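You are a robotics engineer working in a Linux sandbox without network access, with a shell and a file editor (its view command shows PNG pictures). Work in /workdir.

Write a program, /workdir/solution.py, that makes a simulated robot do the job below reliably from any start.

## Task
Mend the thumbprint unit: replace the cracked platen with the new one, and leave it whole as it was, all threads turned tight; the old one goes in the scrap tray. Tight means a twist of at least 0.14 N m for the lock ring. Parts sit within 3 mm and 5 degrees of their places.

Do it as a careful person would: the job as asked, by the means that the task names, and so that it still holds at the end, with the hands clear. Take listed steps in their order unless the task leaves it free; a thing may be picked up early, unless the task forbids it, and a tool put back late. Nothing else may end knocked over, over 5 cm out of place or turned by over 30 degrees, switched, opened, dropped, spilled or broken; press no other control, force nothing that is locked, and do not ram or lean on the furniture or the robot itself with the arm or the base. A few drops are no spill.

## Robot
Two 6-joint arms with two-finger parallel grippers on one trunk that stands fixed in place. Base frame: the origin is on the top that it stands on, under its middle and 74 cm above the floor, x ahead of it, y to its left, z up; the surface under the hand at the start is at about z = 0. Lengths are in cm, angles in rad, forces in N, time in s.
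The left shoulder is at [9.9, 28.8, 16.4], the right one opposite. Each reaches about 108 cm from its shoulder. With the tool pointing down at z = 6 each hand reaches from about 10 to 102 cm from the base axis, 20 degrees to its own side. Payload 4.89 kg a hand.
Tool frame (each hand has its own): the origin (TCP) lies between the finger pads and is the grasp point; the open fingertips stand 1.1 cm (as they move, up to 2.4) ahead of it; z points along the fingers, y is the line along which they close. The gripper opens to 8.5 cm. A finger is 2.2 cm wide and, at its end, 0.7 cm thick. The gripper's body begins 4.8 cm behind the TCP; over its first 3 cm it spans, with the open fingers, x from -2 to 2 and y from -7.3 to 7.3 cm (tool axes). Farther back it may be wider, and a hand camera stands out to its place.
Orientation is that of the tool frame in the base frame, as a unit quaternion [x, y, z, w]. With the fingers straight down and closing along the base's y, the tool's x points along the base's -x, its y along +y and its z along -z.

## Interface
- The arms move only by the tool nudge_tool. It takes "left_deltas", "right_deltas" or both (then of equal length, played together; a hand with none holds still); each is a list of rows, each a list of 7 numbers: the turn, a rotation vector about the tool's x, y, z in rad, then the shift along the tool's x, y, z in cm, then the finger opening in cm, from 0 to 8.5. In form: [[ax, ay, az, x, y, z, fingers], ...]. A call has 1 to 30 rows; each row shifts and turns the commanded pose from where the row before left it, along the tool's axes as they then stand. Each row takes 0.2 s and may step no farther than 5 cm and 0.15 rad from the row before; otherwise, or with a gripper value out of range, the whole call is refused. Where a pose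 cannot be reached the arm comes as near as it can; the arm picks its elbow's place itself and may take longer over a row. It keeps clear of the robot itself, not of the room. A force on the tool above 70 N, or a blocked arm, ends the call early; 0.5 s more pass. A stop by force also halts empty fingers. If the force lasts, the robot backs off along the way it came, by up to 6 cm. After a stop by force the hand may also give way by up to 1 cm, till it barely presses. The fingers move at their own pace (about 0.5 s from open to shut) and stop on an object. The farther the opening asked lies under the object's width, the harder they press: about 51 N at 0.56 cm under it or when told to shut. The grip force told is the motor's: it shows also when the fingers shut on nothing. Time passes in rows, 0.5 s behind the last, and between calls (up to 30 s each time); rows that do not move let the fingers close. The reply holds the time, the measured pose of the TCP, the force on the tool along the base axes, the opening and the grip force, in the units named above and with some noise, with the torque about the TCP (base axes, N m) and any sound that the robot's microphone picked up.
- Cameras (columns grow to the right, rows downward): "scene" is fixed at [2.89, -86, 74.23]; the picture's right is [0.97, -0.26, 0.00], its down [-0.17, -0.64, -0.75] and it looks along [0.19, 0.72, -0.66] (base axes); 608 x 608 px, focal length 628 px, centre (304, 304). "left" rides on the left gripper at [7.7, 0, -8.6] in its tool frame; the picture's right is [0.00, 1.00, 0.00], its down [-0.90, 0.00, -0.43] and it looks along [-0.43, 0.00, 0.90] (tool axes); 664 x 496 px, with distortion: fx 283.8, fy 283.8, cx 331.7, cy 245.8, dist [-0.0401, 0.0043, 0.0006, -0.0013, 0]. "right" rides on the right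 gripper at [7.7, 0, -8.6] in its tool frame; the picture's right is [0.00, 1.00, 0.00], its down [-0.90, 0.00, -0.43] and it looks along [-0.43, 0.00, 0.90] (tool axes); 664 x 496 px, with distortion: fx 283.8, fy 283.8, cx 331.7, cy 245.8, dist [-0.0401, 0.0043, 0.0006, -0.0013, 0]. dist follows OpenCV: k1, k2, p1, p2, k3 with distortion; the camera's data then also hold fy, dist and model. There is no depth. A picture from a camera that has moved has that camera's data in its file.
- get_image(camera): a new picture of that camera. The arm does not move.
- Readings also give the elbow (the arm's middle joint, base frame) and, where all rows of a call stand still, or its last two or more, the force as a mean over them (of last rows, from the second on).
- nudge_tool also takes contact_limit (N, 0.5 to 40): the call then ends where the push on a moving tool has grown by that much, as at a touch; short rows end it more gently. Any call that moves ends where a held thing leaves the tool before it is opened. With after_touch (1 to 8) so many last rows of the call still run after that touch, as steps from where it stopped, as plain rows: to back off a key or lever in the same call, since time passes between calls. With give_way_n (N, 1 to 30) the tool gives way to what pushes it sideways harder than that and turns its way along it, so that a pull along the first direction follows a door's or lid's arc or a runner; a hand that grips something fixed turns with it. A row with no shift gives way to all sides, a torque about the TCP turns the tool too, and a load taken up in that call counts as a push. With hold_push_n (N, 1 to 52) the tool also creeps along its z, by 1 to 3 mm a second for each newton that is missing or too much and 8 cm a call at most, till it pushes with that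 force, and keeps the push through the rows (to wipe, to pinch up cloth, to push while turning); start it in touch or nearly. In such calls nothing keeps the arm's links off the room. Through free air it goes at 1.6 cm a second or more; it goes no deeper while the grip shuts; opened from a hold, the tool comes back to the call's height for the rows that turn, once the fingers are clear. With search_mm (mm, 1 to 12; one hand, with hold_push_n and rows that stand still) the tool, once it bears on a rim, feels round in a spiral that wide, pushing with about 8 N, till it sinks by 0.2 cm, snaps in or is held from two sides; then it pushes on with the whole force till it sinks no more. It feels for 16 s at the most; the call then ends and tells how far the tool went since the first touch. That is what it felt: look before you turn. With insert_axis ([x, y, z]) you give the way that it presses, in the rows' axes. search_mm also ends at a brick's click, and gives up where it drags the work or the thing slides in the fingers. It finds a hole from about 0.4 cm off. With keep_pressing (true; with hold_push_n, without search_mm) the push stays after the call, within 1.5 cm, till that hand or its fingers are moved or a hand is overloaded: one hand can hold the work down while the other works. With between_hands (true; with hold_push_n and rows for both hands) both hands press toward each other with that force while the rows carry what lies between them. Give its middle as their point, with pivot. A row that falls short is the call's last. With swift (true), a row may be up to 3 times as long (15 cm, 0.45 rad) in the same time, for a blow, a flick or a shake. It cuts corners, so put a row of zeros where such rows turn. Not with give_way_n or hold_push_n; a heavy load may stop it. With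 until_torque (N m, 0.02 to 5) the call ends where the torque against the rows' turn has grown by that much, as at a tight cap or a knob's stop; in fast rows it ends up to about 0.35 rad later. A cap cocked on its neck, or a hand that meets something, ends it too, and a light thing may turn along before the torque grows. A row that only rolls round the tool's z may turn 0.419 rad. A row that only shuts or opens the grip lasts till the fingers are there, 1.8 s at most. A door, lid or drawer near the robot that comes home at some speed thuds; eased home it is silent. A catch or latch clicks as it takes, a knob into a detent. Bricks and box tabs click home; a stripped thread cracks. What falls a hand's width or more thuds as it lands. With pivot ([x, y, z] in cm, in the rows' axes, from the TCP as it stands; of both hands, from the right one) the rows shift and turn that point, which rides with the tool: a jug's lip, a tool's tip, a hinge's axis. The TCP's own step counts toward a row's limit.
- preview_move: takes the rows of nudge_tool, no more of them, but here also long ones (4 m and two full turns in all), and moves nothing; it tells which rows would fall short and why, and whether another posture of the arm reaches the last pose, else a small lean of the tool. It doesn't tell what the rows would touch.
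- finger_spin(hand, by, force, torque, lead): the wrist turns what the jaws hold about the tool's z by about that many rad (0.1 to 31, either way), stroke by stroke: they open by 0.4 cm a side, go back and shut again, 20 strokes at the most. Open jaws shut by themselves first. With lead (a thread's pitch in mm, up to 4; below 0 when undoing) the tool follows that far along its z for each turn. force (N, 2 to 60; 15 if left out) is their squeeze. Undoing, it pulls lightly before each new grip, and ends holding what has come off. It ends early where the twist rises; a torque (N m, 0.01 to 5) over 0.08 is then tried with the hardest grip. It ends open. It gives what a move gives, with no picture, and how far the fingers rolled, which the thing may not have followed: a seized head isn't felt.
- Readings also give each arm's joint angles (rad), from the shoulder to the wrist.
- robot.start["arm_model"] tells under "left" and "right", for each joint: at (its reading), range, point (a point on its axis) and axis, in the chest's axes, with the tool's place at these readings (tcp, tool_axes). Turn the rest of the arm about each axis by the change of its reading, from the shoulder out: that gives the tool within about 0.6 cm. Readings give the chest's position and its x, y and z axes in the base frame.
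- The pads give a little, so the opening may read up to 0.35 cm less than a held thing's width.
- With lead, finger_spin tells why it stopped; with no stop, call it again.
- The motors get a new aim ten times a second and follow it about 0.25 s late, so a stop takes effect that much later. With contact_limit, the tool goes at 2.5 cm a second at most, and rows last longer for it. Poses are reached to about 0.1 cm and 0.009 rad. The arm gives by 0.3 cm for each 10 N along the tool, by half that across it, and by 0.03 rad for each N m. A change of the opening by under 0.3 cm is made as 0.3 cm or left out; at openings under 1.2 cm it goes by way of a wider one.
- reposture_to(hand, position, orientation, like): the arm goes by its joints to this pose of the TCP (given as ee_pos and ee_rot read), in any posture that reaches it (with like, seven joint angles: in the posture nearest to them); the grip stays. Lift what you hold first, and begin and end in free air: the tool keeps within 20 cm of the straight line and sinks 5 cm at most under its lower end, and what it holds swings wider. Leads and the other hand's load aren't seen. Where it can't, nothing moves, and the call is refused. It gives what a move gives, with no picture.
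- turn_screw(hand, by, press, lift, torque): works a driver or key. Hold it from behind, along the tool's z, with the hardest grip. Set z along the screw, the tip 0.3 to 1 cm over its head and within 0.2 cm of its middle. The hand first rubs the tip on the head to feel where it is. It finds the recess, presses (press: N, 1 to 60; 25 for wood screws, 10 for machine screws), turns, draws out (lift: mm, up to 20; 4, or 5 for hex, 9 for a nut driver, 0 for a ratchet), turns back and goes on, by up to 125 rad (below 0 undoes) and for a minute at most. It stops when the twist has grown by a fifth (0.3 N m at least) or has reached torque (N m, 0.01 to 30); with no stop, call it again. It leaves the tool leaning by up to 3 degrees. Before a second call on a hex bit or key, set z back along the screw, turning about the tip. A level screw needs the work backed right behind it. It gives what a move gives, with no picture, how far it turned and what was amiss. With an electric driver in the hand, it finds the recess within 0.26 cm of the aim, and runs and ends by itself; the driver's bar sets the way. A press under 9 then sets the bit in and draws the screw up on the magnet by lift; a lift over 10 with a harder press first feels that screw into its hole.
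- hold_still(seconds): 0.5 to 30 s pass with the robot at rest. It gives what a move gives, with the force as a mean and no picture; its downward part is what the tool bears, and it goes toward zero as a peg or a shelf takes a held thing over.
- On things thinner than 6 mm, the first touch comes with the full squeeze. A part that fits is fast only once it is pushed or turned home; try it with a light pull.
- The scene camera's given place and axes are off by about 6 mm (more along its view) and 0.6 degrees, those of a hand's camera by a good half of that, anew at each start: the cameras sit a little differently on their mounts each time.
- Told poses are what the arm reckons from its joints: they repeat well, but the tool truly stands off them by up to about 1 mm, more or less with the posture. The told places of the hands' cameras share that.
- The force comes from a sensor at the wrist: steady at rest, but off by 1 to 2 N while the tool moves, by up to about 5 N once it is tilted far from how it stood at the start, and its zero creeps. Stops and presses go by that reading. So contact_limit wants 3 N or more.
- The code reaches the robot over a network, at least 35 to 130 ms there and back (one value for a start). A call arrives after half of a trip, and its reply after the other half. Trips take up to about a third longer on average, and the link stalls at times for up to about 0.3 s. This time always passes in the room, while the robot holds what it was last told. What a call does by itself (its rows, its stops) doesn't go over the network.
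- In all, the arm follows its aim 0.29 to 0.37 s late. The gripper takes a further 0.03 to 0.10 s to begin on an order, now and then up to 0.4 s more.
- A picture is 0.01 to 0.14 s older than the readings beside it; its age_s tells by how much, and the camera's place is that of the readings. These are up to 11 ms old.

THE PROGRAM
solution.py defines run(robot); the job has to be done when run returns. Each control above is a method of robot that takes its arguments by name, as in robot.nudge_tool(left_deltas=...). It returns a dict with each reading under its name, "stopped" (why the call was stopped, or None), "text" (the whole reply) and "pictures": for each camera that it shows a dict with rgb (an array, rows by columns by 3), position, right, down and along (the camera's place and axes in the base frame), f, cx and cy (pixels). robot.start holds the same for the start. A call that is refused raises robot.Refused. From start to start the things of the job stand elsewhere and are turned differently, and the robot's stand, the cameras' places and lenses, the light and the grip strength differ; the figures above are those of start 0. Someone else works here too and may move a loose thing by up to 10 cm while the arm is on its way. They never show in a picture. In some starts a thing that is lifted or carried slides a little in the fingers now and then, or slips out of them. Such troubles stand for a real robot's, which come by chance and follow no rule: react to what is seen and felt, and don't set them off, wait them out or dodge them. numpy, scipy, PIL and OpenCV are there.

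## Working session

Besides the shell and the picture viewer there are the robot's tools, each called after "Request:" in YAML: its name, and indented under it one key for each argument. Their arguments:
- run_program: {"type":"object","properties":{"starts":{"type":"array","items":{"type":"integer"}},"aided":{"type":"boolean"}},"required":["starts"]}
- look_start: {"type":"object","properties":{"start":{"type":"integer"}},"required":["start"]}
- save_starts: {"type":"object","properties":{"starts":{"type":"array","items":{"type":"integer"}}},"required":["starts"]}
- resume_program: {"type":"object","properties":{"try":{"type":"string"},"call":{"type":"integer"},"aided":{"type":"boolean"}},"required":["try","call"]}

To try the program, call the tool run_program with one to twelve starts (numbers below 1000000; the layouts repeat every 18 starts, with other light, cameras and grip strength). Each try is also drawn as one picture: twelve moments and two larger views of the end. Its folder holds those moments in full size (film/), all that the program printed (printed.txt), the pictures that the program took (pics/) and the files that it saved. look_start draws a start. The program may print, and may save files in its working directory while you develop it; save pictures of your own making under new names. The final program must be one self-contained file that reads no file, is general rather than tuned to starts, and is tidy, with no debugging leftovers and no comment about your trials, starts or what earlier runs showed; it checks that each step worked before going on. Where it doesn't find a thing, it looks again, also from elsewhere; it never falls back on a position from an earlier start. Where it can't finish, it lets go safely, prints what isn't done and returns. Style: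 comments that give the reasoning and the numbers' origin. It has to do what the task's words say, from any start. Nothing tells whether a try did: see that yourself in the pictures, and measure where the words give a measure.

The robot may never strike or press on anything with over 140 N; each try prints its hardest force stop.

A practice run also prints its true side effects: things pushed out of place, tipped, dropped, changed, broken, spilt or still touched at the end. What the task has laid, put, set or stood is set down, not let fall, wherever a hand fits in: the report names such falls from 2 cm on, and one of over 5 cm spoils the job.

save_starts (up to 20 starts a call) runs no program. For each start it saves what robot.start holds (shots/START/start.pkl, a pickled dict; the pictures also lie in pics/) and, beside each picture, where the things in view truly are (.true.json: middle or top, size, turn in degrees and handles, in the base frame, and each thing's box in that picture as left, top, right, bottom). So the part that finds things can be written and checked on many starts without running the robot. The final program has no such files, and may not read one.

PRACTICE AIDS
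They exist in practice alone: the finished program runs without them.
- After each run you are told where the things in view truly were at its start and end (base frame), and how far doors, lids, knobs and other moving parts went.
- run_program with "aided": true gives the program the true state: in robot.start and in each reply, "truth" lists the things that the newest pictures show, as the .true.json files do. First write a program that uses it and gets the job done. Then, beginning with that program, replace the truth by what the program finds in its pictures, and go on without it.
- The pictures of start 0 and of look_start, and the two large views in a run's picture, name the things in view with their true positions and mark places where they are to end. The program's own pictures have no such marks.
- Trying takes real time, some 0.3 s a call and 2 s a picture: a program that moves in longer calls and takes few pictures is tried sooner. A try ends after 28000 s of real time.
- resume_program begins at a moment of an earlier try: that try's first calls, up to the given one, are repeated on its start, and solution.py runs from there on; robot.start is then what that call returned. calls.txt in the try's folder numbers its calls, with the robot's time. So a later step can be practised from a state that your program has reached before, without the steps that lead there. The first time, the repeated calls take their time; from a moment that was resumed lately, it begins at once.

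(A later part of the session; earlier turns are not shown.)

```bash
cd /workdir; cat dev/src/a_head.py dev/src/b_geo.py | head -420
```

```text
"""Replace the cracked platen of the thumbprint unit.

The unit is a stack: a square finger guide pushed on over a brass lock ring, which is screwed on over
a rubber seal, which clings to the glass of the platen, which lies loose in the neck. One hand takes
the stack apart and builds it again round the new platen. The other pulls the cracked platen out of
the seal and lays it in the tray.

The fits leave about half a millimetre, far less than the hand cameras' mounts are known to. So the
working hand first finds its camera's true mount from views all round the unit. From then on each
thing is placed by fitting its outline to the edges in a picture, right before it is touched.

Units are cm, rad, N and N m. A pose is a 4 x 4 matrix in the base frame.
"""
from collections import namedtuple
from contextlib import suppress
from functools import partial
from itertools import combinations, islice, product

import cv2
import numpy as np
from scipy.spatial.transform import Rotation


# ---------------------------------------------------------------------------------------------------
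# Poses

X, Y, Z = np.eye(3)


def pose_of(place=(0, 0, 0), turn=(0, 0, 0)):
    """The pose at a place, turned by a rotation vector."""
    pose = np.eye(4)
    pose[:3, :3] = Rotation.from_rotvec(np.array(turn, float)).as_matrix()
    pose[:3, 3] = place
    return pose


def moved(pose, points):
    """Points of a frame, in the frame that its pose is given in."""
    return np.asarray(points, float) @ pose[:3, :3].T + pose[:3, 3]


def shifted(pose, by):
    return pose_of(by) @ pose


def apart(first, second):
    """The level distance between places."""
    return np.linalg.norm((first - second)[..., :2], axis=-1)


def yaw_of(pose):
    return np.arctan2(pose[1, 0], pose[0, 0])


def lean_of(pose):
    """The angle between a pose's z and the vertical."""
    return np.arccos(np.clip(pose[2, 2], -1, 1))


def wrapped(angle, period=2 * np.pi):
    return (angle + period / 2) % period - period / 2


def grid(half, step, first=X, second=Y):
    """The shifts of a square raster in the plane of two directions."""
    run = np.arange(-round(half / step), round(half / step) + 1) * step
    return (run[:, None, None] * first + run[None, :, None] * second).reshape(-1, 3)


# ---------------------------------------------------------------------------------------------------
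# The things. Each is a list of convex shapes, stacked about the middle of its foot. The
# sizes were measured in close pictures, and between the fingers.

# cue: the step in red, green and blue on entering the outline. With ANY any step counts; so it does
#   with None, which also says that the shape is not of the thing's colour.
# solid: whether the shape hides those behind it; a rim drawn on a face does not.
Shape = namedtuple('Shape', 'points cue solid', defaults=(None, True))

DARK, BLUE, GREEN = (-0.4, -0.65, -0.65), (-0.7, -0.15, 0.7), (-0.8, 0.55, 0.25)
BRASS, ORANGE, RED, ANY = (0.5, 0.3, -0.8), (0.7, -0.25, -0.65), (0.5, -0.6, -0.6), (0, 0, 0)


def drum(diameter, *heights):
    """Points on level circles at these heights."""
    around = np.linspace(0, 2 * np.pi, 72, endpoint=False)
    return np.array([[diameter / 2 * np.cos(a), diameter / 2 * np.sin(a), z] for z in heights for a in around])


def block(length, width, low, high, rounding=0.0):
    """Points that span a box, whose edges may be rounded."""
    corners = np.array([[a * (length / 2 - rounding), b * (width / 2 - rounding), z]
                        for a in (-1, 1) for b in (-1, 1) for z in (low + rounding, high - rounding)])
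    if not rounding:
        return corners
    ball = np.concatenate([drum(2 * np.cos(a), np.sin(a))[::6] for a in np.linspace(-np.pi / 2, np.pi / 2, 7)])
    return (corners[:, None] + rounding * ball).reshape(-1, 3)


def raised(shapes, by):
    return [shape._replace(points=shape.points + by * Z) for shape in shapes]


def rim(diameter, z):
    return Shape(drum(diameter, z), solid=False)


def platen_shapes(cue, bare=1.8):
    """A glass, bare from that height up, on a metal foot, which mirrors its surroundings and so has no colour."""
    return [Shape(np.r_[drum(2.17, bare, 3.08), drum(1.98, 3.18)], cue), Shape(drum(2.78, 0, 1.8))]


class Thing:
    """What is known of a thing beforehand.

    colour: a test on a pixel's log(green / red), log(blue / green) and log brightness against the table.
    period: the turn after which it looks the same (0: it is round).
    grip: the height over its foot of the spot that the fingers aim at; their tips go 0.6 cm past it.
    seat: its foot's height in the unit.
    """

    def __init__(self, name, shapes, colour, period=0.0, grip=0.0, seat=0.0):
        self.name, self.shapes, self.colour = name, shapes, colour
        self.period, self.grip, self.seat = period, grip, seat
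        self.points = np.concatenate([shape.points for shape in shapes])
        self.width, _, self.height = np.ptp(self.points, axis=0)
        self.middle = self.height / 2 * Z
        self.radius = np.linalg.norm(self.points[:, :2], axis=1).max()
        self.opening = self.width + 1.7  # the open fingers pass it with 8 mm to spare
        # As an obstacle it is a raster of columns, given by their tops.
        self.tops = np.concatenate([grid(0.5, 0.125) * np.ptp(shape.points, axis=0) + shape.points[:, 2].max() * Z
                                    for shape in shapes if shape.solid])


UNIT = Thing('unit', [Shape(block(8.04, 8.04, 1.33, 5.04, 0.46), BLUE), Shape(block(13, 12, 0, 1.47, 0.3), DARK)],
             lambda green, blue, light: (green + blue > 0.33) & (blue > 0.14), np.pi)
TRAY = Thing('scrap tray', [Shape(block(13, 10, 0, 2.8, 0.3), RED)],
             lambda green, blue, light: (green < -0.5) & (blue > -0.45), np.pi)
GUIDE = Thing('finger guide',
              [rim(2.73, 3.85), Shape(block(5.5, 5.5, 0, 3.85), DARK), Shape(block(4.92, 4.92, 0, 0), solid=False)],
              lambda green, blue, light: (light < -0.3) & (abs(green + 0.1) < 0.22) & (abs(blue) < 0.3),
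              np.pi / 2, grip=1.6, seat=5.0)
RING = Thing('lock ring', [rim(2.35, 2.85), Shape(drum(4.38, 0, 2.85), BRASS), rim(3.55, 0)],
             lambda green, blue, light: (green > -0.6) & (blue < -0.45), grip=1.35, seat=5.6)
# The fingertips stop just above the seal's foot, so that it can be set on the table.
SEAL = Thing('seal', [rim(2.29, 0.8), Shape(drum(3.4, 0, 0.8), ORANGE)],
             lambda green, blue, light: (green < -0.5) & (blue < -0.4), grip=0.72, seat=7.3)
# A platen is held by its metal foot, with the fingertips just above the 0.8 cm that sink into the neck.
NEW = Thing('new platen', [*platen_shapes(GREEN), rim(2.78, 1.8)],
            lambda green, blue, light: (green > 0.33) & (blue < -0.13), grip=1.6, seat=5.5)
OLD = Thing('cracked platen', platen_shapes(ANY),
            lambda green, blue, light: (abs(green + 0.1) < 0.17) & (abs(blue + 0.45) < 0.25), grip=1.6, seat=5.5)
# The seal clings to the glass, so it brings the cracked platen along.
PAIR = Thing('seal with the cracked platen', [*platen_shapes(None, 2.6), *raised(SEAL.shapes[1:], 1.8)],
             SEAL.colour, grip=2.3, seat=5.5)
WHOLE = Thing('unit', raised(GUIDE.shapes[1:2], GUIDE.seat) + UNIT.shapes, UNIT.colour, np.pi)
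COLLAR = Shape(block(4.75, 4.75, 5.5, 5.5), solid=False)  # the top of the steel plate that the guide fits over


# ---------------------------------------------------------------------------------------------------
# Pictures

# The hand camera's nominal pose in the tool frame, as the robot's readings give it.
CAMERA = pose_of((7.68, 0, -8.56), -np.radians(25.47) * Y) @ pose_of(turn=np.pi / 2 * Z)


def tip_ahead(opening):
    """How far the fingertips stand ahead of the TCP; they swing forward as they close."""
    return np.interp(opening, [0, 3.0, 4.4, 5.5, 8.5], [2.41, 2.39, 2.23, 2.04, 1.12])


def white_balance(rgb):
    """The gains that take a camera's colour cast out, judged by the table, which fills most of the upper half.

    Without a cast, the table's red and blue are 0.88 and 0.95 of its green.
    """
    small = cv2.resize(rgb[:250].astype(np.float32) + 1, None, fx=0.2, fy=0.2, interpolation=cv2.INTER_AREA)
    return [0.88, 1, 0.95] / np.median(small / small[..., 1:2], axis=(0, 1))


class View:
    """A hand camera's picture, with the tool's pose and the camera's corrections (gains, mount) that go with it."""

    def __init__(self, picture, tcp, opening, gains, mount):
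        self.rgb = cv2.GaussianBlur((picture['rgb'] * gains).astype(np.float32), (0, 0), 0.7)
        self.focal = np.array([picture['f'], picture['fy']])
        self.centre = np.array([picture['cx'], picture['cy']])
        self.lens = np.array(picture['dist'], float)
        self.opening = opening
        red, green, blue = np.log(cv2.GaussianBlur(self.rgb, (0, 0), 1.0) + 6).transpose(2, 0, 1)
        self.tints = green - red, blue - green, green - np.median(green[:250])  # the upper half is mostly table
        # The picture's axes have more digits than the tool's quaternion, but its place wanders by
        # over a millimetre against the TCP's, and it is by the TCP that the arm is steered.
        axes = Rotation.from_matrix(np.array([picture['right'], picture['down'], picture['along']]).T)
        self.tool = pose_of(tcp, axes.as_rotvec()) @ pose_of(turn=Rotation.from_matrix(CAMERA[:3, :3].T).as_rotvec())
        self.set_mount(mount)

    def set_mount(self, mount):
        """Place the camera; a mount is its shift and its rotation vector off the nominal pose."""
        self.camera = self.tool @ CAMERA @ pose_of(mount[:3], mount[3:])

    def project(self, points):
        """The pixels at which points of the base frame are seen."""
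        seen = (points - self.camera[:3, 3]) @ self.camera[:3, :3]
        x, y = (seen[..., k] / np.maximum(seen[..., 2], 0.5) for k in (0, 1))
        r = np.minimum(x * x + y * y, 4.0)  # beyond the picture's corners the lens formula folds back
        k1, k2, p1, p2, k3 = self.lens
        bent = np.stack([x * k + 2 * p1 * x * y + p2 * (r + 2 * x * x),
                         y * k + 2 * p2 * x * y + p1 * (r + 2 * y * y)], -1)
        return bent * self.focal + self.centre

    def at_height(self, pixels, z):
        """Where the rays through these pixels come down to the height z."""
        flat = (np.reshape(pixels, (-1, 1, 2)) - self.centre) / self.focal
        flat = cv2.undistortPoints(flat, np.eye(3), self.lens)[:, 0]
        rays = np.c_[flat, np.ones(len(flat))] @ self.camera[:3, :3].T
        return self.camera[:3, 3] + rays * ((z - self.camera[2, 3]) / np.minimum(rays[:, 2:], -0.05))

    def cover(self, mask, points, margin=3):
        """Mark in a mask, and return it with, what a point cloud spans and a margin (px) round that."""
        hull = cv2.convexHull(np.round(self.project(points)).astype(np.int32))
        cv2.fillConvexPoly(mask, hull, 1)
        if margin:
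            cv2.polylines(mask, [hull], True, 1, 2 * margin)
        return mask

    def hidden(self, *clouds):
        """A mask of the picture's border, the gripper, and what these point clouds span."""
        mask = np.ones(self.rgb.shape[:2], np.uint8)
        mask[4:-4, 4:-4] = 0
        half, tip = self.opening / 2, tip_ahead(self.opening)
        pad = [[x, y, z] for x in (-1.15, 1.15) for y in (half, half + 0.8) for z in (tip, tip - 4)]
        link = [[x, half + y, tip - 1.6] for x in (-1.2, 1.2) for y in (0.7, 1.4)]
        link += [[x, y, z] for x in (-2, 2) for y, z in ((half + 0.2, tip - 4.2), (half + 3.5, tip - 4.2), (7.5, -5.5))]
        for side in ([1, 1, 1], [1, -1, 1]):
            self.cover(mask, moved(self.tool, np.multiply(pad, side)))
            self.cover(mask, moved(self.tool, np.multiply(link, side)))
        self.cover(mask, moved(self.tool, block(4, 15, -7, -5.2)))
        for cloud in clouds:
            self.cover(mask, cloud, 5)
        return mask

    def bare_table(self, width):
        """Where the picture shows the teal table top or a glare on it, in patches at least so wide (px)."""
        green, blue, light = self.tints
        teal = (green > 0.025) & (green < 0.33) & (blue > -0.2) & (blue < 0.1) & (light > -0.7)
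        glare = cv2.erode(self.rgb[..., 1], np.ones((15, 15))) > 215
        return cv2.morphologyEx((teal | glare).astype(np.uint8), cv2.MORPH_OPEN, np.ones((width, width))) > 0


def lookup(image, pixels):
    """The image's nearest values; pixels outside take those of its border."""
    pixels = np.clip(np.round(pixels).astype(int), 0, [image.shape[1] - 1, image.shape[0] - 1])
    return image[pixels[..., 1], pixels[..., 0]]


# ---------------------------------------------------------------------------------------------------
# Fitting outlines to edges

def nearest_first(view, shapes, pose):
    """Stacked shapes in the order in which they hide each other; a rim comes before the face that bears it."""
    eye = (view.camera[:3, 3] - pose[:3, 3]) @ pose[:3, 2]

    def distance(shape):
        return round(max(shape.points[:, 2].min() - eye, eye - shape.points[:, 2].max(), 0), 3)

    return sorted(shapes, key=lambda shape: (distance(shape), shape.solid))


def outline(view, shapes, pose, mask):
    """Points every 3 px along the visible outlines: their places on the thing, outward normals and cues."""
    mask = mask.copy()
    found = []
    for shape in nearest_first(view, shapes, pose):
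        cloud = moved(pose, shape.points)
        pixels = view.project(cloud)
        first = cv2.convexHull(pixels.astype(np.float32), returnPoints=False)[:, 0]
        second = np.roll(first, -1)
        sides = pixels[second] - pixels[first]
        lengths = np.linalg.norm(sides, axis=1) + 1e-9
        ends = np.cumsum(lengths)
        along = np.arange(1.5, min(ends[-1], 3000), 3.0)
        k = np.searchsorted(ends, along)
        rest = ((ends[k] - along) / lengths[k])[:, None]
        points = shape.points[first[k]] * rest + shape.points[second[k]] * (1 - rest)
        normals = np.c_[sides[k, 1], -sides[k, 0]] / lengths[k, None]
        cues = np.tile(shape.cue or ANY, (len(k), 1))
        found.append(np.c_[points, normals, cues][lookup(mask, view.project(moved(pose, points))) == 0])
        if shape.solid:
            view.cover(mask, cloud)
    return np.split(np.concatenate(found), [3, 5], axis=1)


def contrast(steps, cues):
    """How strong colour steps (..., point, rgb) are in the sense of each point's cue."""
    return np.where(cues.any(axis=1), (steps * cues).sum(-1), 0.7 * np.linalg.norm(steps, axis=-1))


def nearest_edges(view, pixels, normals, cues, reach):
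    """For each outline point the best edge within reach (px) across it, and a weight for its strength."""
    run = np.arange(-reach - 1.5, reach + 1.6, 0.5)
    across = pixels + run[:, None, None] * normals
    profile = np.mean([cv2.remap(view.rgb, (across + side * normals[:, ::-1] * [-1, 1]).astype(np.float32), None,
                                 cv2.INTER_LINEAR) for side in (-1.2, 0, 1.2)], axis=0)
    strength = contrast(profile[:-2] - profile[2:], cues)
    before, here, after = strength[:-2], strength[1:-1], strength[2:]
    peaks = np.where((here >= before) & (here > after), here, 0)
    best = np.argmax(peaks * np.exp(-0.5 * (run[2:-2, None] / reach) ** 2), axis=0), np.arange(len(pixels))
    bend = np.minimum(before[best] - 2 * here[best] + after[best], -1e-6)
    offset = run[2:-2][best[0]] + 0.25 * np.clip((before[best] - after[best]) / bend, -1, 1)
    # Grain makes steps of up to 2 grey levels a pixel; from 6 on an edge is beyond doubt.
    return pixels + offset[:, None] * normals, np.clip((peaks[best] - 2) / 4, 0, 1)


def coarse(views, masks, shapes, poses, shifts):
    """Each of these poses at the shift where its outline lies on the most edge; the best come first."""
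    scores = np.zeros((len(poses), len(shifts)))
    for view, mask in zip(views, masks):
        slopes = np.stack(np.gradient(cv2.GaussianBlur(view.rgb, (0, 0), 1.2), axis=(1, 0)), axis=2)
        slopes[mask > 0] = 0
        for pose, score in zip(poses, scores):
            found = outline(view, shapes, pose, mask)
            points, normals, cues = (part[::len(part) * len(views) // 250 + 1] for part in found)
            if len(points) >= 10:
                pixels = view.project(moved(pose, points) + shifts[:, None])
                steps = np.einsum('spac,pa->spc', lookup(slopes, pixels), -normals)
                # The root and the cap keep a few strong edges from outweighing a whole faint outline.
                score += np.sqrt(np.clip(contrast(steps, cues) - 1, 0, 12)).mean(axis=1)
    return [shifted(poses[k], shifts[scores[k].argmax()]) for k in np.argsort(-scores.max(axis=1))]


def fit(views, masks, shapes, pose, spread=(1, 1, 0, 0, 0, 0.1), about=None, mount=None, reaches=(5, 3, 2, 1.5)):
    """Move a pose till its outline lies on the edges in all these views.

    spread says how far it may plausibly shift along and turn about the axes of the frame about (0: not
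    at all); left out, they let it slide on the table. With a mount, that is corrected too, in place.
    Returns the pose and the share of the outline that has an edge within a pixel.
    """
    about = pose_of(pose[:3, 3]) if about is None else about
    within = np.linalg.inv(about) @ pose
    # The mounts are told to be off by a good 3 mm and 0.3 degrees.
    spread = np.r_[spread, [0.4] * 3 + [0.006] * 3 if mount is not None else []]
    free = np.flatnonzero(spread)
    change = np.zeros(len(spread))

    def posed(change):
        if mount is not None:
            for view in views:
                view.set_mount(mount + change[6:])
        return about @ pose_of(change[:3], change[3:6]) @ within

    def misses(change):
        now = posed(change)
        return np.concatenate([((view.project(moved(now, points)) - edges) * normals).sum(axis=1)
                               for view, points, normals, edges, _ in pairs])

    for reach in reaches:
        now, pairs = posed(change), []
        for view, mask in zip(views, masks):
            points, normals, cues = outline(view, shapes, now, mask)
            if len(points) >= 10:
                pairs.append((view, points, normals,
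                              *nearest_edges(view, view.project(moved(now, points)), normals, cues, reach)))
        if not pairs:
            return pose, 0.0
        sure = np.concatenate([pair[-1] for pair in pairs])
        for _ in range(4):  # Gauss-Newton steps in units of the spread, with stray edges weighted down
            miss = misses(change)
            slope = np.stack([(misses(change + 1e-3 * spread * np.eye(len(spread))[k]) - miss) * 1e3 for k in free], 1)
            weight = sure / (1 + (miss / max(0.4, reach / 3)) ** 2)
            change[free] -= spread[free] * np.linalg.solve(slope.T @ (slope * weight[:, None]) + np.eye(len(free)),
                                                           slope.T @ (miss * weight) + change[free] / spread[free])
    share = np.mean((np.abs(misses(change)) < 1.0) & (sure > 0.25))
    pose = posed(change)
    if mount is not None:
        mount += change[6:]
    return pose, share


# ---------------------------------------------------------------------------------------------------
# Finding things

def patches(view, thing, mask):
    """The middles and the sizes (px) of the picture's patches of a thing's colour."""
    found = (thing.colour(*view.tints) & (mask == 0)).astype(np.uint8)
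    found = cv2.morphologyEx(found, cv2.MORPH_OPEN, np.ones((2, 2)))
    _, _, stats, centres = cv2.connectedComponentsWithStats(cv2.morphologyEx(found, cv2.MORPH_CLOSE, np.ones((9, 9))))
    return zip(centres[1:], np.sqrt(stats[1:, cv2.CC_STAT_AREA]))


def likeness(view, thing, pose, mask):
    """How well the thing's colour fills its coloured shapes and keeps out of their surroundings (0 to 1)."""
    covered, expected = np.zeros_like(mask), np.zeros(mask.shape, bool)
    for shape in nearest_first(view, thing.shapes, pose):
        before = covered.copy()
        if shape.solid:
            view.cover(covered, moved(pose, shape.points), 0)
        if shape.cue and (shape.cue != DARK or thing is GUIDE):
            expected |= covered > before
    near = view.cover(covered, moved(pose, thing.points), 10) > mask
    found = thing.colour(*view.tints)
    return (found & expected)[near].sum() / max((found | expected)[near].sum(), 30)


def merit(views, masks, thing, pose, share):
    """A fit's worth, from 0 to 2: edges alone are fooled by a neighbour's, and colour alone is too blurred."""
    return share + np.mean([likeness(view, thing, pose, mask) for view, mask in zip(views, masks)])


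def sightings(view, thing, mask):
    """The poses at which this picture shows the thing standing on the table, each with its share of edge."""
    found = []
    for centre, size in patches(view, thing, mask):
        middle = view.at_height(centre, 0.6 * thing.height)[0]
        distance = np.linalg.norm(middle - view.camera[:3, 3])
        pixel = distance / view.focal[0]
        if distance > 75 or not 0.22 * thing.width < size * pixel < 1.8 * thing.width:
            continue
        poses = [pose_of(middle * [1, 1, 0], yaw * Z) for yaw in np.arange(0, thing.period or 0.1, np.pi / 24)]
```

```bash
cd /workdir; sed -n 398,530p dev/src/b_geo.py; cat /tmp/bare.py /tmp/ed.py /tmp/load.py dev/build.sh
```

```text
        poses = [pose_of(middle * [1, 1, 0], yaw * Z) for yaw in np.arange(0, thing.period or 0.1, np.pi / 24)]
        shifts = grid(0.5 + 0.2 * thing.width, max(2.5 * pixel, 0.03 * thing.width))
        # The unit is so nearly square that only a close fit tells which way it lies.
        guesses = coarse([view], [mask], thing.shapes, poses, shifts)[:3]
        # Till the camera's mount is known, things may seem to stand half a centimetre too high or low.
        pose, share = max((fit([view], [mask], thing.shapes, guess, (1, 1, 0.4, 0, 0, 0.1)) for guess in guesses),
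                          key=lambda one: one[1])
        # The leaflet has pictures of all the parts; the real ones have table round them.
        inner, outer = (view.cover(mask.copy(), moved(pose, thing.points), margin) for margin in (8, 24))
        around = outer > inner
        on_table = view.bare_table(9)[around].sum() > 0.2 * around.sum()
        if on_table and share > 0.45 and likeness(view, thing, pose, mask) > 0.25:
            found.append((share, shifted(pose, -pose[2, 3] * Z)))
    return sorted(found, key=lambda sighting: -sighting[0])


def agreed(found):
    """The best of the sightings that another view bears out, in a list that is empty if there is none.

    A picture of a thing on the leaflet seems to stand elsewhere from each viewpoint.
    """
    support = [0.1 * own + sum(share for share, other in found if np.linalg.norm((other - pose)[:3, 3]) < 2)
               for own, pose in found]
    return [found[np.argmax(support)][1]] if found and max(support) > 1.25 else []  # one alone has 1.1 at most


def alike(thing, pose, to):
    """Of the poses in which a thing looks like this, the one that is turned most like another."""
    turn = pose[:3, :3].T @ to[:3, :3]
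    spin = np.arctan2(turn[1, 0] - turn[0, 1], turn[0, 0] + turn[1, 1])
    return pose @ pose_of(turn=(spin - wrapped(spin, thing.period) if thing.period else spin) * Z)


def crossings(views, masks, thing):
    """The places, at whatever height, where rays to patches of a thing's colour meet; the surest first."""
    rays = [(view.camera[:3, 3], view.at_height(centre, 0)[0] - view.camera[:3, 3], size / view.focal[0])
            for view, mask in zip(views, masks) for centre, size in patches(view, thing, mask) if size > 4]
    points = []
    for (here, way, size), (there, other, other_size) in combinations(rays, 2):
        if np.linalg.norm(there - here) > 5:
            far = np.linalg.lstsq(np.c_[way, -other], there - here, rcond=None)[0]
            ends = np.array([here + far[0] * way, there + far[1] * other])
            sizes = far * [size * np.linalg.norm(way), other_size * np.linalg.norm(other)] / thing.width
            meet = np.linalg.norm(ends[0] - ends[1]) < 1.2 and -1 < ends[0, 2] < 12
            if meet and 0.25 < sizes.min() and sizes.max() < 1.5:
                points.append(ends.mean(axis=0))
    points = np.reshape(points, (-1, 3))
    while len(points):
        near = np.linalg.norm(points[:, None] - points, axis=2) < 2.5
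        group = near[near.sum(axis=1).argmax()]
        yield np.median(points[group], axis=0)
        points = points[~group]


def tumbled(views, masks, thing, place):
    """The pose of a part that lies anyhow, its coloured shape near a place; returns it with its merit."""
    middle = next(shape.points.mean(axis=0) for shape in thing.shapes if shape.cue)
    tilts = np.linspace(0, np.pi, 9)[:5 if thing is SEAL else None]  # the seal is the same either way up
    poses = [pose_of(place, heading * Z) @ pose_of(turn=tilt * Y) @ pose_of(-middle, spin * Z)
             for tilt in tilts for heading in np.linspace(0, 2 * np.pi, int(1 + 19 * np.sin(tilt)), endpoint=False)
             for spin in np.arange(0, thing.period or 0.1, 0.27)]
    shifts = (grid(1.0, 0.2)[:, None] + np.linspace(-1, 1, 9)[:, None] * Z).reshape(-1, 3)

    def refined(guess):
        pose, share = fit(views, masks, thing.shapes, guess, (0.5, 0.5, 0.5, 0.2, 0.2, 0.2),
                          pose_of(moved(guess, middle)), reaches=(6, 4, 2.5, 1.5))
        sunk = max(0, -0.3 - moved(pose, thing.points)[:, 2].min())  # nothing lies in the table
        return pose, merit(views, masks, thing, pose, share) - 0.5 * sunk

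    best = max(map(refined, coarse(views, masks, thing.shapes, poses, shifts)[:10]), key=lambda one: one[1])
    if thing is SEAL:
        return best
    # The coloured shape, which leads the search, looks much the same from either end.
    return max(best, refined(best[0] @ pose_of(2 * middle, np.pi * X)), key=lambda one: one[1])


def in_fingers(view, thing, pose, carried):
    """The pose of a held part that was last known at this one.

    One picture hardly tells a shift along its line of sight. But a part that has just been taken is at
    a known height in the fingers, and one that has been carried can only have slid down, or turned.
    """
    views, masks, twist = [view], [view.hidden()], 0.02 * bool(thing.period)
    pads = shifted(view.tool, moved(pose, thing.grip * Z) - view.tool[:3, 3])
    refit = partial(fit, views, masks, thing.shapes, about=pads)
    stayed = refit(pose, (0.3, 0.1, 0, 0, 0, twist))
    if not carried:
        return stayed[0]
    along = np.arange(-0.3, 2, 0.05)[:, None] * pads[:3, 2]
    found = [stayed, refit(coarse(views, masks, thing.shapes, [pose], along)[0], (0, 0.1, 0.5, 0, 0, twist))]
    poses = [pads @ pose_of(turn=tilt * Y) @ np.linalg.inv(pads) @ pose for tilt in np.arange(-0.4, 0.41, 0.1)]
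    for guess in coarse(views, masks, thing.shapes, poses, grid(1.0, 0.1, pads[:3, 0], pads[:3, 2]) - 0.9 * Z)[:4]:
        found.append(refit(guess, (0.5, 0.1, 0.5, 0, 0.2, twist)))

    def worth(one):
        shift, turn = moved(one[0], thing.grip * Z) - pads[:3, 3], lean_of(np.linalg.inv(pose) @ one[0])
        aside = min(np.linalg.norm(np.cross(shift, down)) for down in (Z, pads[:3, 2]))
        # A glint on the glass can gain a wrong fit 0.2 in merit; so much is taken off for 2 mm aside.
        doubt = 0.05 * (one is not stayed) + aside + 0.4 * max(shift[2], 0) + 0.3 * turn
        return merit(views, masks, thing, *one) - doubt

    return max(found, key=worth)[0]


class Table:
    """A map in cells of 1 cm: where bare table has been seen, and where only something else."""

    CELLS = np.stack([*np.meshgrid(np.arange(-15.0, 70), np.arange(-60.0, 61), indexing='ij'), np.zeros((85, 121))], -1)

    def __init__(self):
        self.seen = np.zeros(self.CELLS.shape[:2], bool)
        self.bare = self.seen.copy()

    def add(self, view):
        # One ray that reaches the table proves a cell bare, whatever hides it from other sides.
        pixels = view.project(self.CELLS)
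        seen = (lookup(view.hidden(), pixels) == 0) & ((self.CELLS - view.camera[:3, 3]) @ view.camera[:3, 2] > 5)
        self.seen |= seen
        # In bright light the gaps between the leaflet's pictures pass for glare, but they are under 35 px wide.
        self.bare |= seen & lookup(view.bare_table(35), pixels)

    def shun(self, place):
        """Keep a place that has given trouble from being used again."""
        self.bare[apart(self.CELLS, place) < 1.2] = False

    def strange(self, known):
        """The cells taken by anything 3 cm wide that is none of the known (place, radius) things."""
        taken = self.seen & ~self.bare
        for place, radius in known:
            taken &= apart(self.CELLS, place) > radius
        return cv2.morphologyEx(taken.astype(np.uint8), cv2.MORPH_OPEN, np.ones((3, 3))) > 0
import sys; sys.path.insert(0,'/tmp')
from load import *
import pickle
S = module('/workdir/solution.py') if False else None
import subprocess
subprocess.run('python3 dev/strip.py > /tmp/new.py', shell=True, cwd='/workdir')
S = module('/tmp/new.py')
def load(run, n):
    views, gains = [], {'left': [], 'right': []}
    for k in range(n):
        p = pickle.load(open(f'/workdir/runs/{run}/v{k:03d}.pkl', 'rb'))
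        p['rgb'] = cv2.imdecode(p['rgb'], 1)
        gains[p['cam']].append(S.white_balance(p['rgb']))
        views.append(S.View(p, np.array(p['reply'][p['cam'] + '_ee_pos']), p['reply'][p['cam'] + '_finger_gap'], np.median(gains[p['cam']], 0), p['mount']))
    return views
if __name__ == '__main__':
    vs = load(sys.argv[1], 4)
    rows = []
    for v in vs:
        rgb = np.clip(v.rgb, 0, 255).astype(np.uint8)
        b = v.bare_table(); o = rgb.copy(); o[b] = (o[b] * 0.5 + [127, 0, 127]).astype(np.uint8)
        rows.append(np.hstack([rgb, o])[:330])
    cv2.imwrite('/tmp/o.png', np.vstack(rows)[..., ::-1])
def sub(f,a,b):
    f='/workdir/dev/src/'+{'a':'a_head','b':'b_geo','c':'c_hand','d':'d_bench','e':'e_handling','f':'f_job'}[f]+'.py'
    s=open(f).read(); assert s.count(a)==1,(f,a,s.count(a)); open(f,'w').write(s.replace(a,b))
def between(f,a,b,new):
    f='/workdir/dev/src/'+{'a':'a_head','b':'b_geo','c':'c_hand','d':'d_bench','e':'e_handling','f':'f_job'}[f]+'.py'
    s=open(f).read(); assert s.count(a)==1,(f,a,s.count(a)); i=s.index(a); j=s.index(b,i) if b else len(s); open(f,'w').write(s[:i]+new+s[j:])
def doc(f,head,text):
    indent=' '*(len(head)-len(head.lstrip())+4)
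    sub(f,head+'\n',head+'\n'+indent+'"""'+text+'"""\n')
import json, cv2, numpy as np, importlib.util, sys
def module(path):
    spec = importlib.util.spec_from_file_location('sol', path); m = importlib.util.module_from_spec(spec); spec.loader.exec_module(m); return m
def view(S, png, opening=8.5):
    j = json.load(open(png.replace('.png', '.json'))); j['rgb'] = cv2.imread(png)[..., ::-1].copy()
    R = np.array([j['right'], j['down'], j['along']]).T @ S.CAMERA[:3, :3].T
    tcp = np.array(j['position']) - R @ S.CAMERA[:3, 3]
    return S.View(j, tcp, opening, np.zeros(6))
#!/bin/bash
cd /workdir
if [ "$1" = final ]; then python3 dev/strip.py > solution.py; else cat dev/src/*.py dev/debug.py $1 > solution.py; fi
mkdir -p dev/builds; n=$(ls runs | tail -1 | cut -c1-3); cp solution.py dev/builds/$(printf %03d $((10#$n + 1))).py
python3 -c "import ast;ast.parse(open('solution.py').read())" && wc -l solution.py
```

```bash
cd /workdir; cat dev/src/f_job.py
```

```text
# ---------------------------------------------------------------------------------------------------
# The job

# mouth: the height at which the part's foot meets the stack.
# past: that at which it is past all rims; the last of them is the neck's, at 6.3 cm.
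# push: the force to bring it there; the seal rubs on the glass with 14 N.
# tips: the opening at which the fingertips stand on its top.
Fit = namedtuple('Fit', 'mouth past push tips')
FITS = {NEW: Fit(6.3, 5.9, 4, 0.6),
        SEAL: Fit(8.7, 8.1, 24, 2.6),
        RING: Fit(8.7, 6.2, 4, 3.0),
        GUIDE: Fit(8.7, 5.8, 5, 3.6)}


class Job(Handling):
    """The steps of the repair. Each can be begun again from wherever trouble has left it."""

    def __init__(self, robot):
        super().__init__(robot)
        self.troubles = Trouble, robot.Refused

    # ----- Taking the unit apart

    def set_aside(self, thing):
        """Stand a part on the table; left lying, it would roll away."""
        for _ in range(3):
            if not self.stands(thing):
                self.fetch(thing)
                self.park(self.hand)

    def part_them(self):
        """Lift out the seal, and pull the cracked platen out of it with the other hand.

        The hands meet at a right angle, each pitched 45 degrees toward the other: the helper takes the
        platen's foot from the side, and the working hand draws the seal off along its fingers.
        """
        if OLD in (*self.at, self.helper.held):
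            return
        self.get(PAIR)
        hand, helper = self.hand, self.helper
        across = -hand.outward * np.pi / 2
        places = np.array([[x, -y * hand.outward, 17.0] for x in (28, 34) for y in (3, 8)])
        self.travel(hand, self.choose(hand, [(0.2 * apart(place, places[0]), tool_at(place, across, np.pi / 4))
                                             for place in places], PAIR.width))
        pair = self.see_held(hand, hand.look())
        # The 2.2 cm wide fingers pass 4 mm beyond the seal, their pads' ends 1.1 cm past the platen's axis.
        side = backed(tool_at(moved(pair, 0.3 * Z), -across, np.pi / 4), 1.3)
        helper.opening = 5
        self.travel(helper, backed(side, 9))
        self.unsure.add(PAIR)  # if anything fails from here on, it is to be measured afresh
        try:
            helper.go(backed(side, 3.5))
            if helper.feel((side - helper.pose)[:3, 3], 6, 0.4):
                raise Trouble('the hands met')
            helper.settle(side)
            helper.fingers(0)
            note('helper', helper.reads('finger_gap'))
            if abs(helper.reads('finger_gap') - OLD.width) > 0.3:
                raise Trouble('the helper missed the cracked platen')
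            self.pull_apart(pair)
        finally:
            if not helper.held:
                helper.fingers(5)
            helper.go(backed(side, 9), tool_at(backed(side, 9)[:3, 3] + 12 * helper.outward * Y, -across))

    def pull_apart(self, pair):
        """Draw the seal off the glass, slowly, while the helper holds the platen."""
        hand, helper = self.hand, self.helper
        helper.grasp = np.linalg.inv(helper.pose) @ pair
        try:
            hand.go(shifted(hand.pose, 3.5 * pair[:3, 2]), step=0.12)
        except Trouble:
            if hand.dropped and helper.holds(OLD):  # the seal has stayed on the glass
                hand.dropped, helper.held = None, PAIR
            raise
        if not helper.holds(OLD):
            raise Trouble('the helper lost the cracked platen')
        helper.held, hand.held, hand.grasp = OLD, SEAL, hand.grasp @ pose_of((SEAL.seat - PAIR.seat) * Z)

    def scrap(self):
        """Lay the cracked platen in the tray; the working hand does it if the helper has not got it."""
        hand = self.hand
        if hand.held is SEAL:
            self.park(hand)
        if self.helper.held is OLD:
            self.stand_by(hand)
            hand = self.helper
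        elif OLD in self.at:
            if OLD in self.unsure:
                self.locate(OLD)
            if self.scrapped(hand):
                return
            self.fetch(OLD)
        self.find(hand, TRAY)
        # The floor measures 12 by 9 cm and lies 0.4 cm up; the open fingers need 3.2 cm to the walls.
        spots = [(np.hypot(x, 2 * y), moved(self.at[TRAY], (x, y, 0.4))) for x in (0, -2, 2) for y in (0, -0.7, 0.7)]
        self.set_down(hand, spots, TRAY)
        if not self.scrapped(hand):
            raise Trouble('the cracked platen lies beside the tray')
        self.stand_by(self.helper)

    def scrapped(self, hand):
        """Whether the cracked platen lies within the tray as that stands now."""
        self.find(hand, TRAY)
        return np.all(np.abs(moved(np.linalg.inv(self.at[TRAY]) @ self.at[OLD], OLD.middle)) < (6, 4.5, 2.8))

    # ----- Putting it together

    def put_in(self, thing):
        """Fit the next part of the stack, and make sure that it is in its place."""
        hand = self.hand
        self.get(thing)
        self.lower(self.bring(FITS[thing].mouth + 0.4))
        if thing is RING:
            self.screw()
        hand.ease()
        self.let_go(hand)
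        self.press_home(thing)
        del self.at[thing]
        self.unsure.discard(thing)
        self.stack.append(thing)

    def bring(self, height):
        """Hold the part upright on the unit's axis with its foot at this height; returns the tool's pose for that.

        Both are measured in one picture, so that what is left of the camera's error cancels.
        """
        hand, thing, unit = self.hand, self.hand.held, self.at[UNIT]
        # The guide fits any of four ways round, but goes back as it was if the wrist allows.
        heading = heading_of(hand.pose) + yaw_of(unit) - yaw_of(hand.load)
        seat = unit[:3, 3] + thing.seat * Z
        options = [(10 * bool(thing.period and turn), hand.holding(seat, heading + turn, -hand.tilt))
                   for turn in AROUND[::4 if thing.period else 1]]
        self.travel(hand, shifted(self.choose(hand, options, thing.opening), (CLEAR - thing.seat) * Z))
        for _ in range(5):
            view = hand.look()
            held = self.see_held(hand, view)
            goal = alike(thing, shifted(self.see_unit(view, moved(held, thing.points)), height * Z), held)
            note('line', (goal - held)[:3, 3])
            if abs(hand.tilt) > 0.3:
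                raise Trouble(f'the {thing.name} has turned in the fingers')
            tool = goal @ np.linalg.inv(hand.grasp)
            hand.settle(tool)
            if np.linalg.norm((goal - held)[:3, 3]) < 0.12:
                break
        return tool

    def lower(self, tool):
        """Lower the held part from this pose of the tool onto the stack, trying round about at each rim it meets."""
        hand, thing = self.hand, self.hand.held
        goal = tool[:3, 3] + (thing.seat - 0.15 - (tool @ hand.grasp)[2, 3]) * Z
        hand.tare()
        raster = [0 * Z, *drum(0.14, 0)[::12], *drum(0.28, 0)[4::8]]  # the clearances are about 0.07 cm
        shifts, level = list(raster), None
        while shifts:
            aim = goal + shifts.pop(0)
            hand.ease()
            hand.settle(shifted(hand.pose, (aim - hand.pose[:3, 3]) * [1, 1, 0] + 0.1 * Z))
            hand.press(FITS[thing].push, aim)
            note('lowered', thing.name, aim - goal, hand.load[:3, 3])
            if hand.load[2, 3] < FITS[thing].past:
                return
            if level is None or hand.load[2, 3] < level - 0.6:
                shifts, level = raster[level is None:], hand.load[2, 3]
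        self.unsure.add(thing)
        raise Trouble(f'the {thing.name} does not go in')

    def press_home(self, thing):
        """Feel a part's top, whose height tells whether it is in its place, and press a push fit home."""
        hand = self.hand
        hand.go(lifted(hand.pose, 13), step=1.5)
        unit, heading = self.see_unit(hand.look()), heading_of(hand.pose)
        hand.opening = FITS[thing].tips
        home = unit[:3, 3] + (thing.seat + thing.height + tip_ahead(hand.opening)) * Z
        hand.settle(tool_at(home * [1, 1, 0] + 12.2 * Z, heading))
        hand.tare()
        hand.press(3, home - 0.4 * Z)
        proud = hand.pose[2, 3] - home[2]
        note('felt', thing.name, proud)
        # The guide snaps on over its last millimetre; at 4 mm it rides on the collar's edge, and is not forced.
        if thing is GUIDE and -0.2 < proud < 0.3 or thing is SEAL and 0.15 < proud < 0.9:
            hand.press(48, home - 0.6 * Z)  # push fits take up to 45 N
            proud = max(hand.pose[2, 3] - home[2], 0)  # such a load folds the fingers in by 2 or 3 mm
            note('home', thing.name, hand.pose[2, 3] - home[2])
        hand.ease()
        hand.fingers(thing.opening)  # folded in, they would take the glass along
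        hand.go(lifted(hand.pose, 13), step=1.5)
        if abs(proud) > 0.2:
            raise Trouble(f'the {thing.name} sits {10 * proud:+.0f} mm off its place')
        # The height alone could be that of a part that lies askew.
        self.at[thing] = shifted(unit, thing.seat * Z)
        if apart(self.see(thing, hand.look())[:3, 3], unit[:3, 3]) > 0.4:
            raise Trouble(f'the {thing.name} lies beside its place')

    # ----- When a step goes wrong

    def get_clear(self):
        """Raise both hands, leaving a part that is stuck in the unit there, and take note of what has fallen."""
        for hand in (self.hand, self.helper):
            with suppress(*self.troubles):
                if hand.pose[2, 3] < 13:
                    hand.ease()
                    if hand.held and hand.feel(0.8 * Z, 6, 0.1):
                        hand.ease()
                        self.let_go(hand)
                hand.go(lifted(hand.pose, 16), step=1.0)
            if hand.dropped:
                (thing, self.at[thing]), hand.dropped = hand.dropped, None
                self.unsure.add(thing)

    def recover(self, trouble):
        """Make ready for another try: with the helper out of the way, and the unit found again."""
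        if UNIT not in self.at:
            return
        stranded = isinstance(trouble, OutOfReach)
        if stranded and trouble.hand is self.hand:
            self.hand, self.helper = self.helper, self.hand
        if self.helper.held and (stranded or self.helper.held is not OLD):
            self.stand_by(self.hand)
            self.park(self.helper)
        self.stand_by(self.helper)
        if self.hand.calibrated:
            self.find(self.hand, UNIT)
        else:
            self.calibrate()

    def attempt(self, step):
        """Try a step till it works, eight times at most; returns whether it did."""
        trouble, self.setbacks = None, 0
        while self.setbacks < 8:
            try:
                if trouble:
                    self.recover(trouble)
                step()
                return True
            except self.troubles as error:
                trouble, self.setbacks = error, self.setbacks + 1
                print('Trouble:', trouble)
                note('TROUBLE', trouble)
                self.get_clear()
        return False

    def leave(self):
        """Put down whatever is still held, and take both hands away."""
        for hand in sorted(self.hands, key=lambda hand: bool(hand.held)):
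            with suppress(*self.troubles):
                if hand.held:
                    self.park(hand)
            with suppress(*self.troubles):
                # With no free spot in reach, it is let go wherever it comes to rest.
                if hand.held and hand.feel(-(hand.lowest + 1) * Z, 4):
                    self.let_go(hand)
                self.stand_by(hand)


def run(robot):
    """Do the steps in their order, and tell which of them are left undone."""
    job = Job(robot)
    steps = {'find the things': job.survey,
             'measure the unit': job.calibrate,
             'take off the finger guide': partial(job.set_aside, GUIDE),
             'undo the lock ring': partial(job.set_aside, RING),
             'take the cracked platen out': job.part_them,
             'lay the cracked platen in the tray': job.scrap,
             'set the seal aside': partial(job.set_aside, SEAL),
             **{f'put in the {thing.name}': partial(job.put_in, thing) for thing in FITS}}
    undone = list(steps)
    for name, step in steps.items():
        note('STEP', name)
        if job.attempt(step):
            undone.remove(name)
        elif step != job.scrap:  # the unit can be made whole without that one
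            break
    job.leave()
    print('Not done: ' + '; '.join(undone) if undone else 'The unit is mended.')
```

```bash
cd /workdir; cat dev/src/c_hand.py; ls runs/055_start304 | head -30; ls dev
```

```text
# ---------------------------------------------------------------------------------------------------
# The hands

class Trouble(Exception):
    """A step has not worked."""


class OutOfReach(Trouble):
    """No pose that would do is in a hand's reach."""

    def __init__(self, hand):
        super().__init__(f'the {hand.side} hand cannot get to where it is needed')
        self.hand = hand


DOWN = pose_of(turn=np.pi * Y)
STILL = np.zeros(6)
AROUND = np.arange(0, 2 * np.pi, np.pi / 8)
WRIST = 2.85          # the wrist rolls 3.05 rad either way from its middle
PITCH = -0.97, 0.62   # pitched farther, the hand's body or its camera would meet the table


def tool_at(place, heading, pitch=0.0):
    """Fingers down and the camera looking along the heading; a pitch tips the fingers that way too."""
    return pose_of(place, heading * Z) @ pose_of(turn=-pitch * Y) @ DOWN


def heading_of(tool):
    """The heading of a pose like those that tool_at makes."""
    turn = Rotation.from_matrix((tool @ DOWN)[:3, :3]).as_quat()
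    return 2 * np.arctan2(turn[2], turn[3])


def turned(pose, angle, about=None):
    """A pose turned about the vertical through its own place, or through another."""
    place = pose[:3, 3] if about is None else about
    return pose_of(place, angle * Z) @ shifted(pose, -place)


def backed(tool, by):
    """A pose drawn back along its fingers."""
    return tool @ pose_of(-by * Z)


def lifted(tool, height):
    """A pose raised to a height, unless it is higher already."""
    return shifted(tool, max(0, height - tool[2, 3]) * Z)


def rests(tilt):
    """The ways to set down a part that is held at a tilt: its quarter turns from upright, and the hand's pitch.

    Let go within 0.2 rad of a resting pose, it drops into that.
    """
    pitches = [(abs(turns), wrapped(turns * np.pi / 2 - tilt)) for turns in (0, 1, -1, 2)]
    return [(turns, np.clip(pitch, *PITCH)) for turns, pitch in pitches if abs(pitch - np.clip(pitch, *PITCH)) < 0.2]


def grips(thing, pose):
    """The tool's poses for taking a part, each with a cost.

    A part is fitted from a grip along its axis. Any other grip costs a stop on the table, and another
    for each quarter turn that the hand's pitch cannot take out before that stop.
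    """
    level = 0 if thing.period else np.arctan2(pose[2, 1], pose[2, 0])  # the spin at which the fingers close level
    floor = moved(pose, thing.points)[:, 2].min()
    for spin in level + np.arange(0, 6.28, thing.period or np.pi / 8):
        frame = pose @ pose_of(thing.grip * Z, spin * Z)
        tilt = np.arctan2(frame[2, 0], frame[2, 2])
        for pitch in (tilt, 0, -0.25, 0.25, -0.5, *PITCH):
            if abs(frame[2, 1]) < 0.3 and PITCH[0] <= pitch <= PITCH[1]:
                held = wrapped(tilt - pitch)
                stops = 0 if thing is OLD or abs(held) < 0.1 else 1 + rests(held)[0][0]
                tool = backed(frame @ tool_at(0 * Z, 0, -held), 1.8)
                corner = moved(tool, [[-1.1, 0, 2.4], [1.1, 0, 2.4]])[:, 2].min()  # of the fingertips
                cost = 6 * stops + 2 * abs(pitch) + 10 * abs(frame[2, 1])
                yield cost, shifted(tool, max(0, floor + 0.12 - corner) * Z)


class Hand:
    """One arm with its gripper, camera and force sensor. Both hands share the newest readings."""

    def __init__(self, robot, side, readings):
        self.robot, self.side, self.readings = robot, side, readings
        self.base = np.array(robot.start['arm_model'][side]['point'][0]) * [1, 1, 0]
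        self.outward = np.sign(self.base[1])
        self.hub = tool_at((28, 12 * self.outward, 20), -0.6 * self.outward)  # in the open, amid its reach
        self.mount = np.zeros(6)
        self.gains = []      # the white balance that each picture so far has asked for
        self.calibrated = False
        self.zero = np.zeros(6)
        self.opening = 8.5
        self.held = None     # the thing in the fingers,
        self.grasp = None    # and its pose in the tool frame
        self.dropped = None  # a thing that has slipped out, and its pose then

    def reads(self, name):
        return np.array(self.readings[f'{self.side}_{name}'], float)

    @property
    def pose(self):
        return pose_of(self.reads('ee_pos'), Rotation.from_quat(self.reads('ee_rot')).as_rotvec())

    @property
    def load(self):
        """The held part's pose."""
        return self.pose @ self.grasp

    @property
    def lowest(self):
        """The height of the held part's lowest point, or of the fingertips."""
        return moved(self.load, self.held.points)[:, 2].min() if self.held else self.pose[2, 3] - 2.5

    @property
    def tilt(self):
        """The angle between the held part's axis and the fingers."""
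        return np.arctan2(self.grasp[0, 2], -self.grasp[2, 2])

    @property
    def wrench(self):
        """Force and torque since the last tare; the third is how hard the hand bears down."""
        return np.r_[self.reads('force'), self.reads('moment')] - self.zero

    def tare(self):
        """Take the readings for no load; the sensor's zero creeps, and shifts with the tool's lean."""
        self.zero = np.r_[self.reads('force'), self.reads('moment')]

    # ----- The arm's shape. Its links' lengths are those of robot.start['arm_model'].

    def middle(self, place):
        """The heading that leaves the wrist mid-range: the arm's plane passes 13.3 cm beside the tool."""
        away = (place - self.base)[:2]
        return np.arctan2(away[1], away[0]) + self.outward * np.arcsin(13.3 / max(13.3, np.linalg.norm(away)))

    def heading(self, tool):
        """A pose's heading, counted so that the wrist gets there without passing its stop."""
        middle = self.middle(tool[:3, 3])
        return middle + wrapped(heading_of(tool) - middle)

    def cramp(self, tool):
        """A cost for the wrist, 24 cm behind the TCP, being about as near to the arm's base as it can come."""
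        return 2 * max(0, 26.5 - apart(backed(tool, 24)[:3, 3], self.base))

    def balls(self, tool, opening):
        """The arm's end as balls (x, y, z, radius): fingers, knuckles, body, flange, camera and wrist joints."""
        finger = opening / 2 + 0.4, tip_ahead(opening) - 1
        centres = moved(tool, [[0, -finger[0], finger[1]], [0, *finger], [0, -5, -5], [0, 5, -5],
                               [0, 0, -10], [0, 0, -17], [7.7, 0, -10], [0, 0, -24.2]])
        plane = self.middle(centres[-1])
        across = np.array([-np.sin(plane), np.cos(plane), 0])
        link = np.cross(tool[:3, 2], across)
        joint = centres[-1] - 10 * link / max(np.linalg.norm(link), 0.1)
        centres = np.r_[centres, [joint, joint + 12.7 * self.outward * across]]
        return np.c_[centres, [1.1, 1.1, 2.3, 2.3, 4.5, 4.5, 3.5, 5.5, 5.5, 6]]

    def holding(self, place, heading, pitch):
        """The pose that has the held part's middle over a place, and its lowest point at that height."""
        tool = tool_at(0 * Z, heading, pitch)
        load = tool @ self.grasp
        under = np.r_[moved(load, self.held.middle)[:2], moved(load, self.held.points)[:, 2].min()]
        return shifted(tool, place - under)

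    # ----- Moving

    def path(self, start, end, step=3.0):
        """Poses along a straight line, at most step and 0.14 rad apart (a row may turn by 0.15)."""
        first, last = self.heading(start), self.heading(end)
        tilts = [Rotation.from_matrix((turned(tool, -heading) @ DOWN)[:3, :3]).as_rotvec()
                 for tool, heading in ((start, first), (end, last))]
        way, turn = end[:3, 3] - start[:3, 3], abs(last - first) + np.linalg.norm(tilts[1] - tilts[0])
        count = int(max(np.linalg.norm(way) / step, turn / 0.14)) + 1
        return [pose_of(start[:3, 3] + s * way, (first + s * (last - first)) * Z)
                @ pose_of(turn=tilts[0] + s * (tilts[1] - tilts[0])) @ DOWN for s in np.linspace(0, 1, count + 1)]

    def rows(self, poses):
        """The turns and shifts, each in the tool's axes, that lead from pose to pose."""
        steps = [np.linalg.inv(before) @ after for before, after in zip(poses, poses[1:])]
        return [[*Rotation.from_matrix(step[:3, :3]).as_rotvec(), *step[:3, 3]] for step in steps]

    def rows_by(self, way, step):
        return self.rows(self.path(self.pose, shifted(self.pose, way), step))

    def deltas(self, rows):
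        return {f'{self.side}_deltas': [[*map(float, row), float(self.opening)] for row in rows]}

    def play(self, rows, **options):
        """Run rows of six numbers; returns why they were stopped, if they were."""
        for k in range(0, len(rows), 30):
            reply = self.robot.nudge_tool(**self.deltas(rows[k:k + 30]), **options)
            self.readings.update(reply)
            if self.held and not self.holds(self.held):
                self.dropped, self.held = (self.held, self.load), None
                raise Trouble(f'the {self.dropped[0].name} slipped out of the fingers')
            if reply['stopped']:
                return reply['stopped']
        return None

    def holds(self, thing):
        """Whether the shut fingers have a thing between them; one that has slid may hang by a narrower place."""
        return self.reads('finger_gap') > 0.6 * thing.width

    def fingers(self, opening):
        """Open or shut the fingers; a lone row lasts till they are there."""
        self.opening = opening
        self.play([STILL])

    def go(self, *targets, step=3.0):
        """Move through free air, at 10 cm/s at most with a part, and make sure of having arrived."""
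        step = min(step, 2.0) if self.held else step
        for target in targets:
            for _ in range(3):  # a long way, or one begun under load, ends a few millimetres off
                if self.off(target) < 0.2:
                    break
                stopped = self.play(self.rows(self.path(self.pose, target, step)) + [STILL])
                # Fingers that only pressed on a part are said to lose it as they leave.
                if stopped and 'held thing' not in stopped:
                    raise Trouble(f'the {self.side} hand was stopped on its way')
            if self.off(target) > 0.5:
                raise Trouble(f'the {self.side} hand could not get to {np.round(target[:3, 3])}')

    def off(self, target):
        """How far the hand is from a pose, taken at the TCP and at two points 3 cm from it."""
        points = [0 * Z, 3 * Z, 3 * X]
        return np.linalg.norm(moved(self.pose, points) - moved(target, points), axis=1).max()

    def settle(self, target):
        """Take up the joints' play of about a millimetre, by adding what is missing till it is gone."""
        for _ in range(4):
            if self.off(target) < 0.04:
                break
            self.play(self.rows(self.path(self.pose, target, 1.0)) + [STILL])

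    def feel(self, way, limit, step=0.2):
        """Shift the hand by a vector; returns whether it met a force of limit first."""
        return bool(self.play(self.rows_by(way, step), contact_limit=limit))

    def press(self, force, goal):
        """Bear straight down toward a place till the push reaches a force."""
        for _ in range(60):
            if self.wrench[2] >= force or self.pose[2, 3] <= goal[2]:
                break
            # The joints' play shifts as they move and take load, so each step steers back to the line,
            # but leaves the hand the 0.15 cm that it gives sideways for each 10 N.
            step = 0.7 * (goal - self.pose[:3, 3] + 0.015 * self.wrench[:3])
            step[2] = -0.1 if force < 10 else -0.17  # each mm past the touch adds 3 N
            self.play(self.rows_by(step, 1.0) + [STILL])
        note('pressed', self.pose[:3, 3] - goal, self.wrench)

    def ease(self):
        """Take a push or pull off again; the arm gives 0.3 cm for each 10 N, and a little more for its play."""
        if abs(self.wrench[2]) > 2:
            self.play(self.rows_by(0.035 * self.wrench[2] * Z, 0.4) + [STILL])

    def roll(self, angle, step, lead=0.0, **options):
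        """Turn about the fingers' axis, clockwise from above, going down by lead for each rad."""
        count = int(abs(angle) / step) + 1
        return self.play([np.r_[Z, lead * Z] * angle / count] * count + [STILL], **options)

    def reaches(self, *targets):
        """Whether the arm can go on through these poses; it knows its own body, but not the room."""
        poses = [self.pose]
        for target in targets:
            way = self.path(poses[-1], target)
            poses += [way[k] for k in np.unique(np.linspace(0, len(way) - 1, 30 // len(targets) + 1).astype(int))[1:]]
        return not any('fall short' in key for key in self.robot.preview_move(**self.deltas(self.rows(poses))))

    def look(self):
        picture = self.robot.get_image(camera=self.side)['pictures'][self.side]
        self.gains.append(white_balance(picture['rgb']))
        gains = np.median(self.gains, axis=0)  # a few pictures show little of the table
        return View(picture, self.reads('ee_pos'), float(self.reads('finger_gap')), gains, self.mount)
calls.txt
cov.txt
film
film.png
log.txt
pics
printed.txt
solution.py
v000.pkl
v001.pkl
v002.pkl
v003.pkl
v004.pkl
v005.pkl
v006.pkl
v007.pkl
v008.pkl
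v009.pkl
v010.pkl
v011.pkl
v012.pkl
v013.pkl
v014.pkl
v015.pkl
v016.pkl
v017.pkl
v018.pkl
v019.pkl
v020.pkl
v021.pkl
build.sh
builds
cov.py
debug.py
e1.py
e2.py
e3.py
e4.py
e5.py
e6.py
e7.py
final_037.py
final_050.py
final_052.py
geo.py
inj.py
inj2.py
inj3.py
lg.sh
lib.py
lib2.py
mont.py
mounts.pkl
old
pm.py
spy_lift.py
src
strip.py
sum.sh
t1.py
t10.py
t11.py
t12.py
t13.py
t14.py
t15.py
t16.py
t17.py
t18.py
t2.py
t3.py
t4.py
t5.py
t6.py
t7.py
t8.py
t9.py
vis0.py
vt.py
x1.py
x2.py
x3.py
x4.py
```

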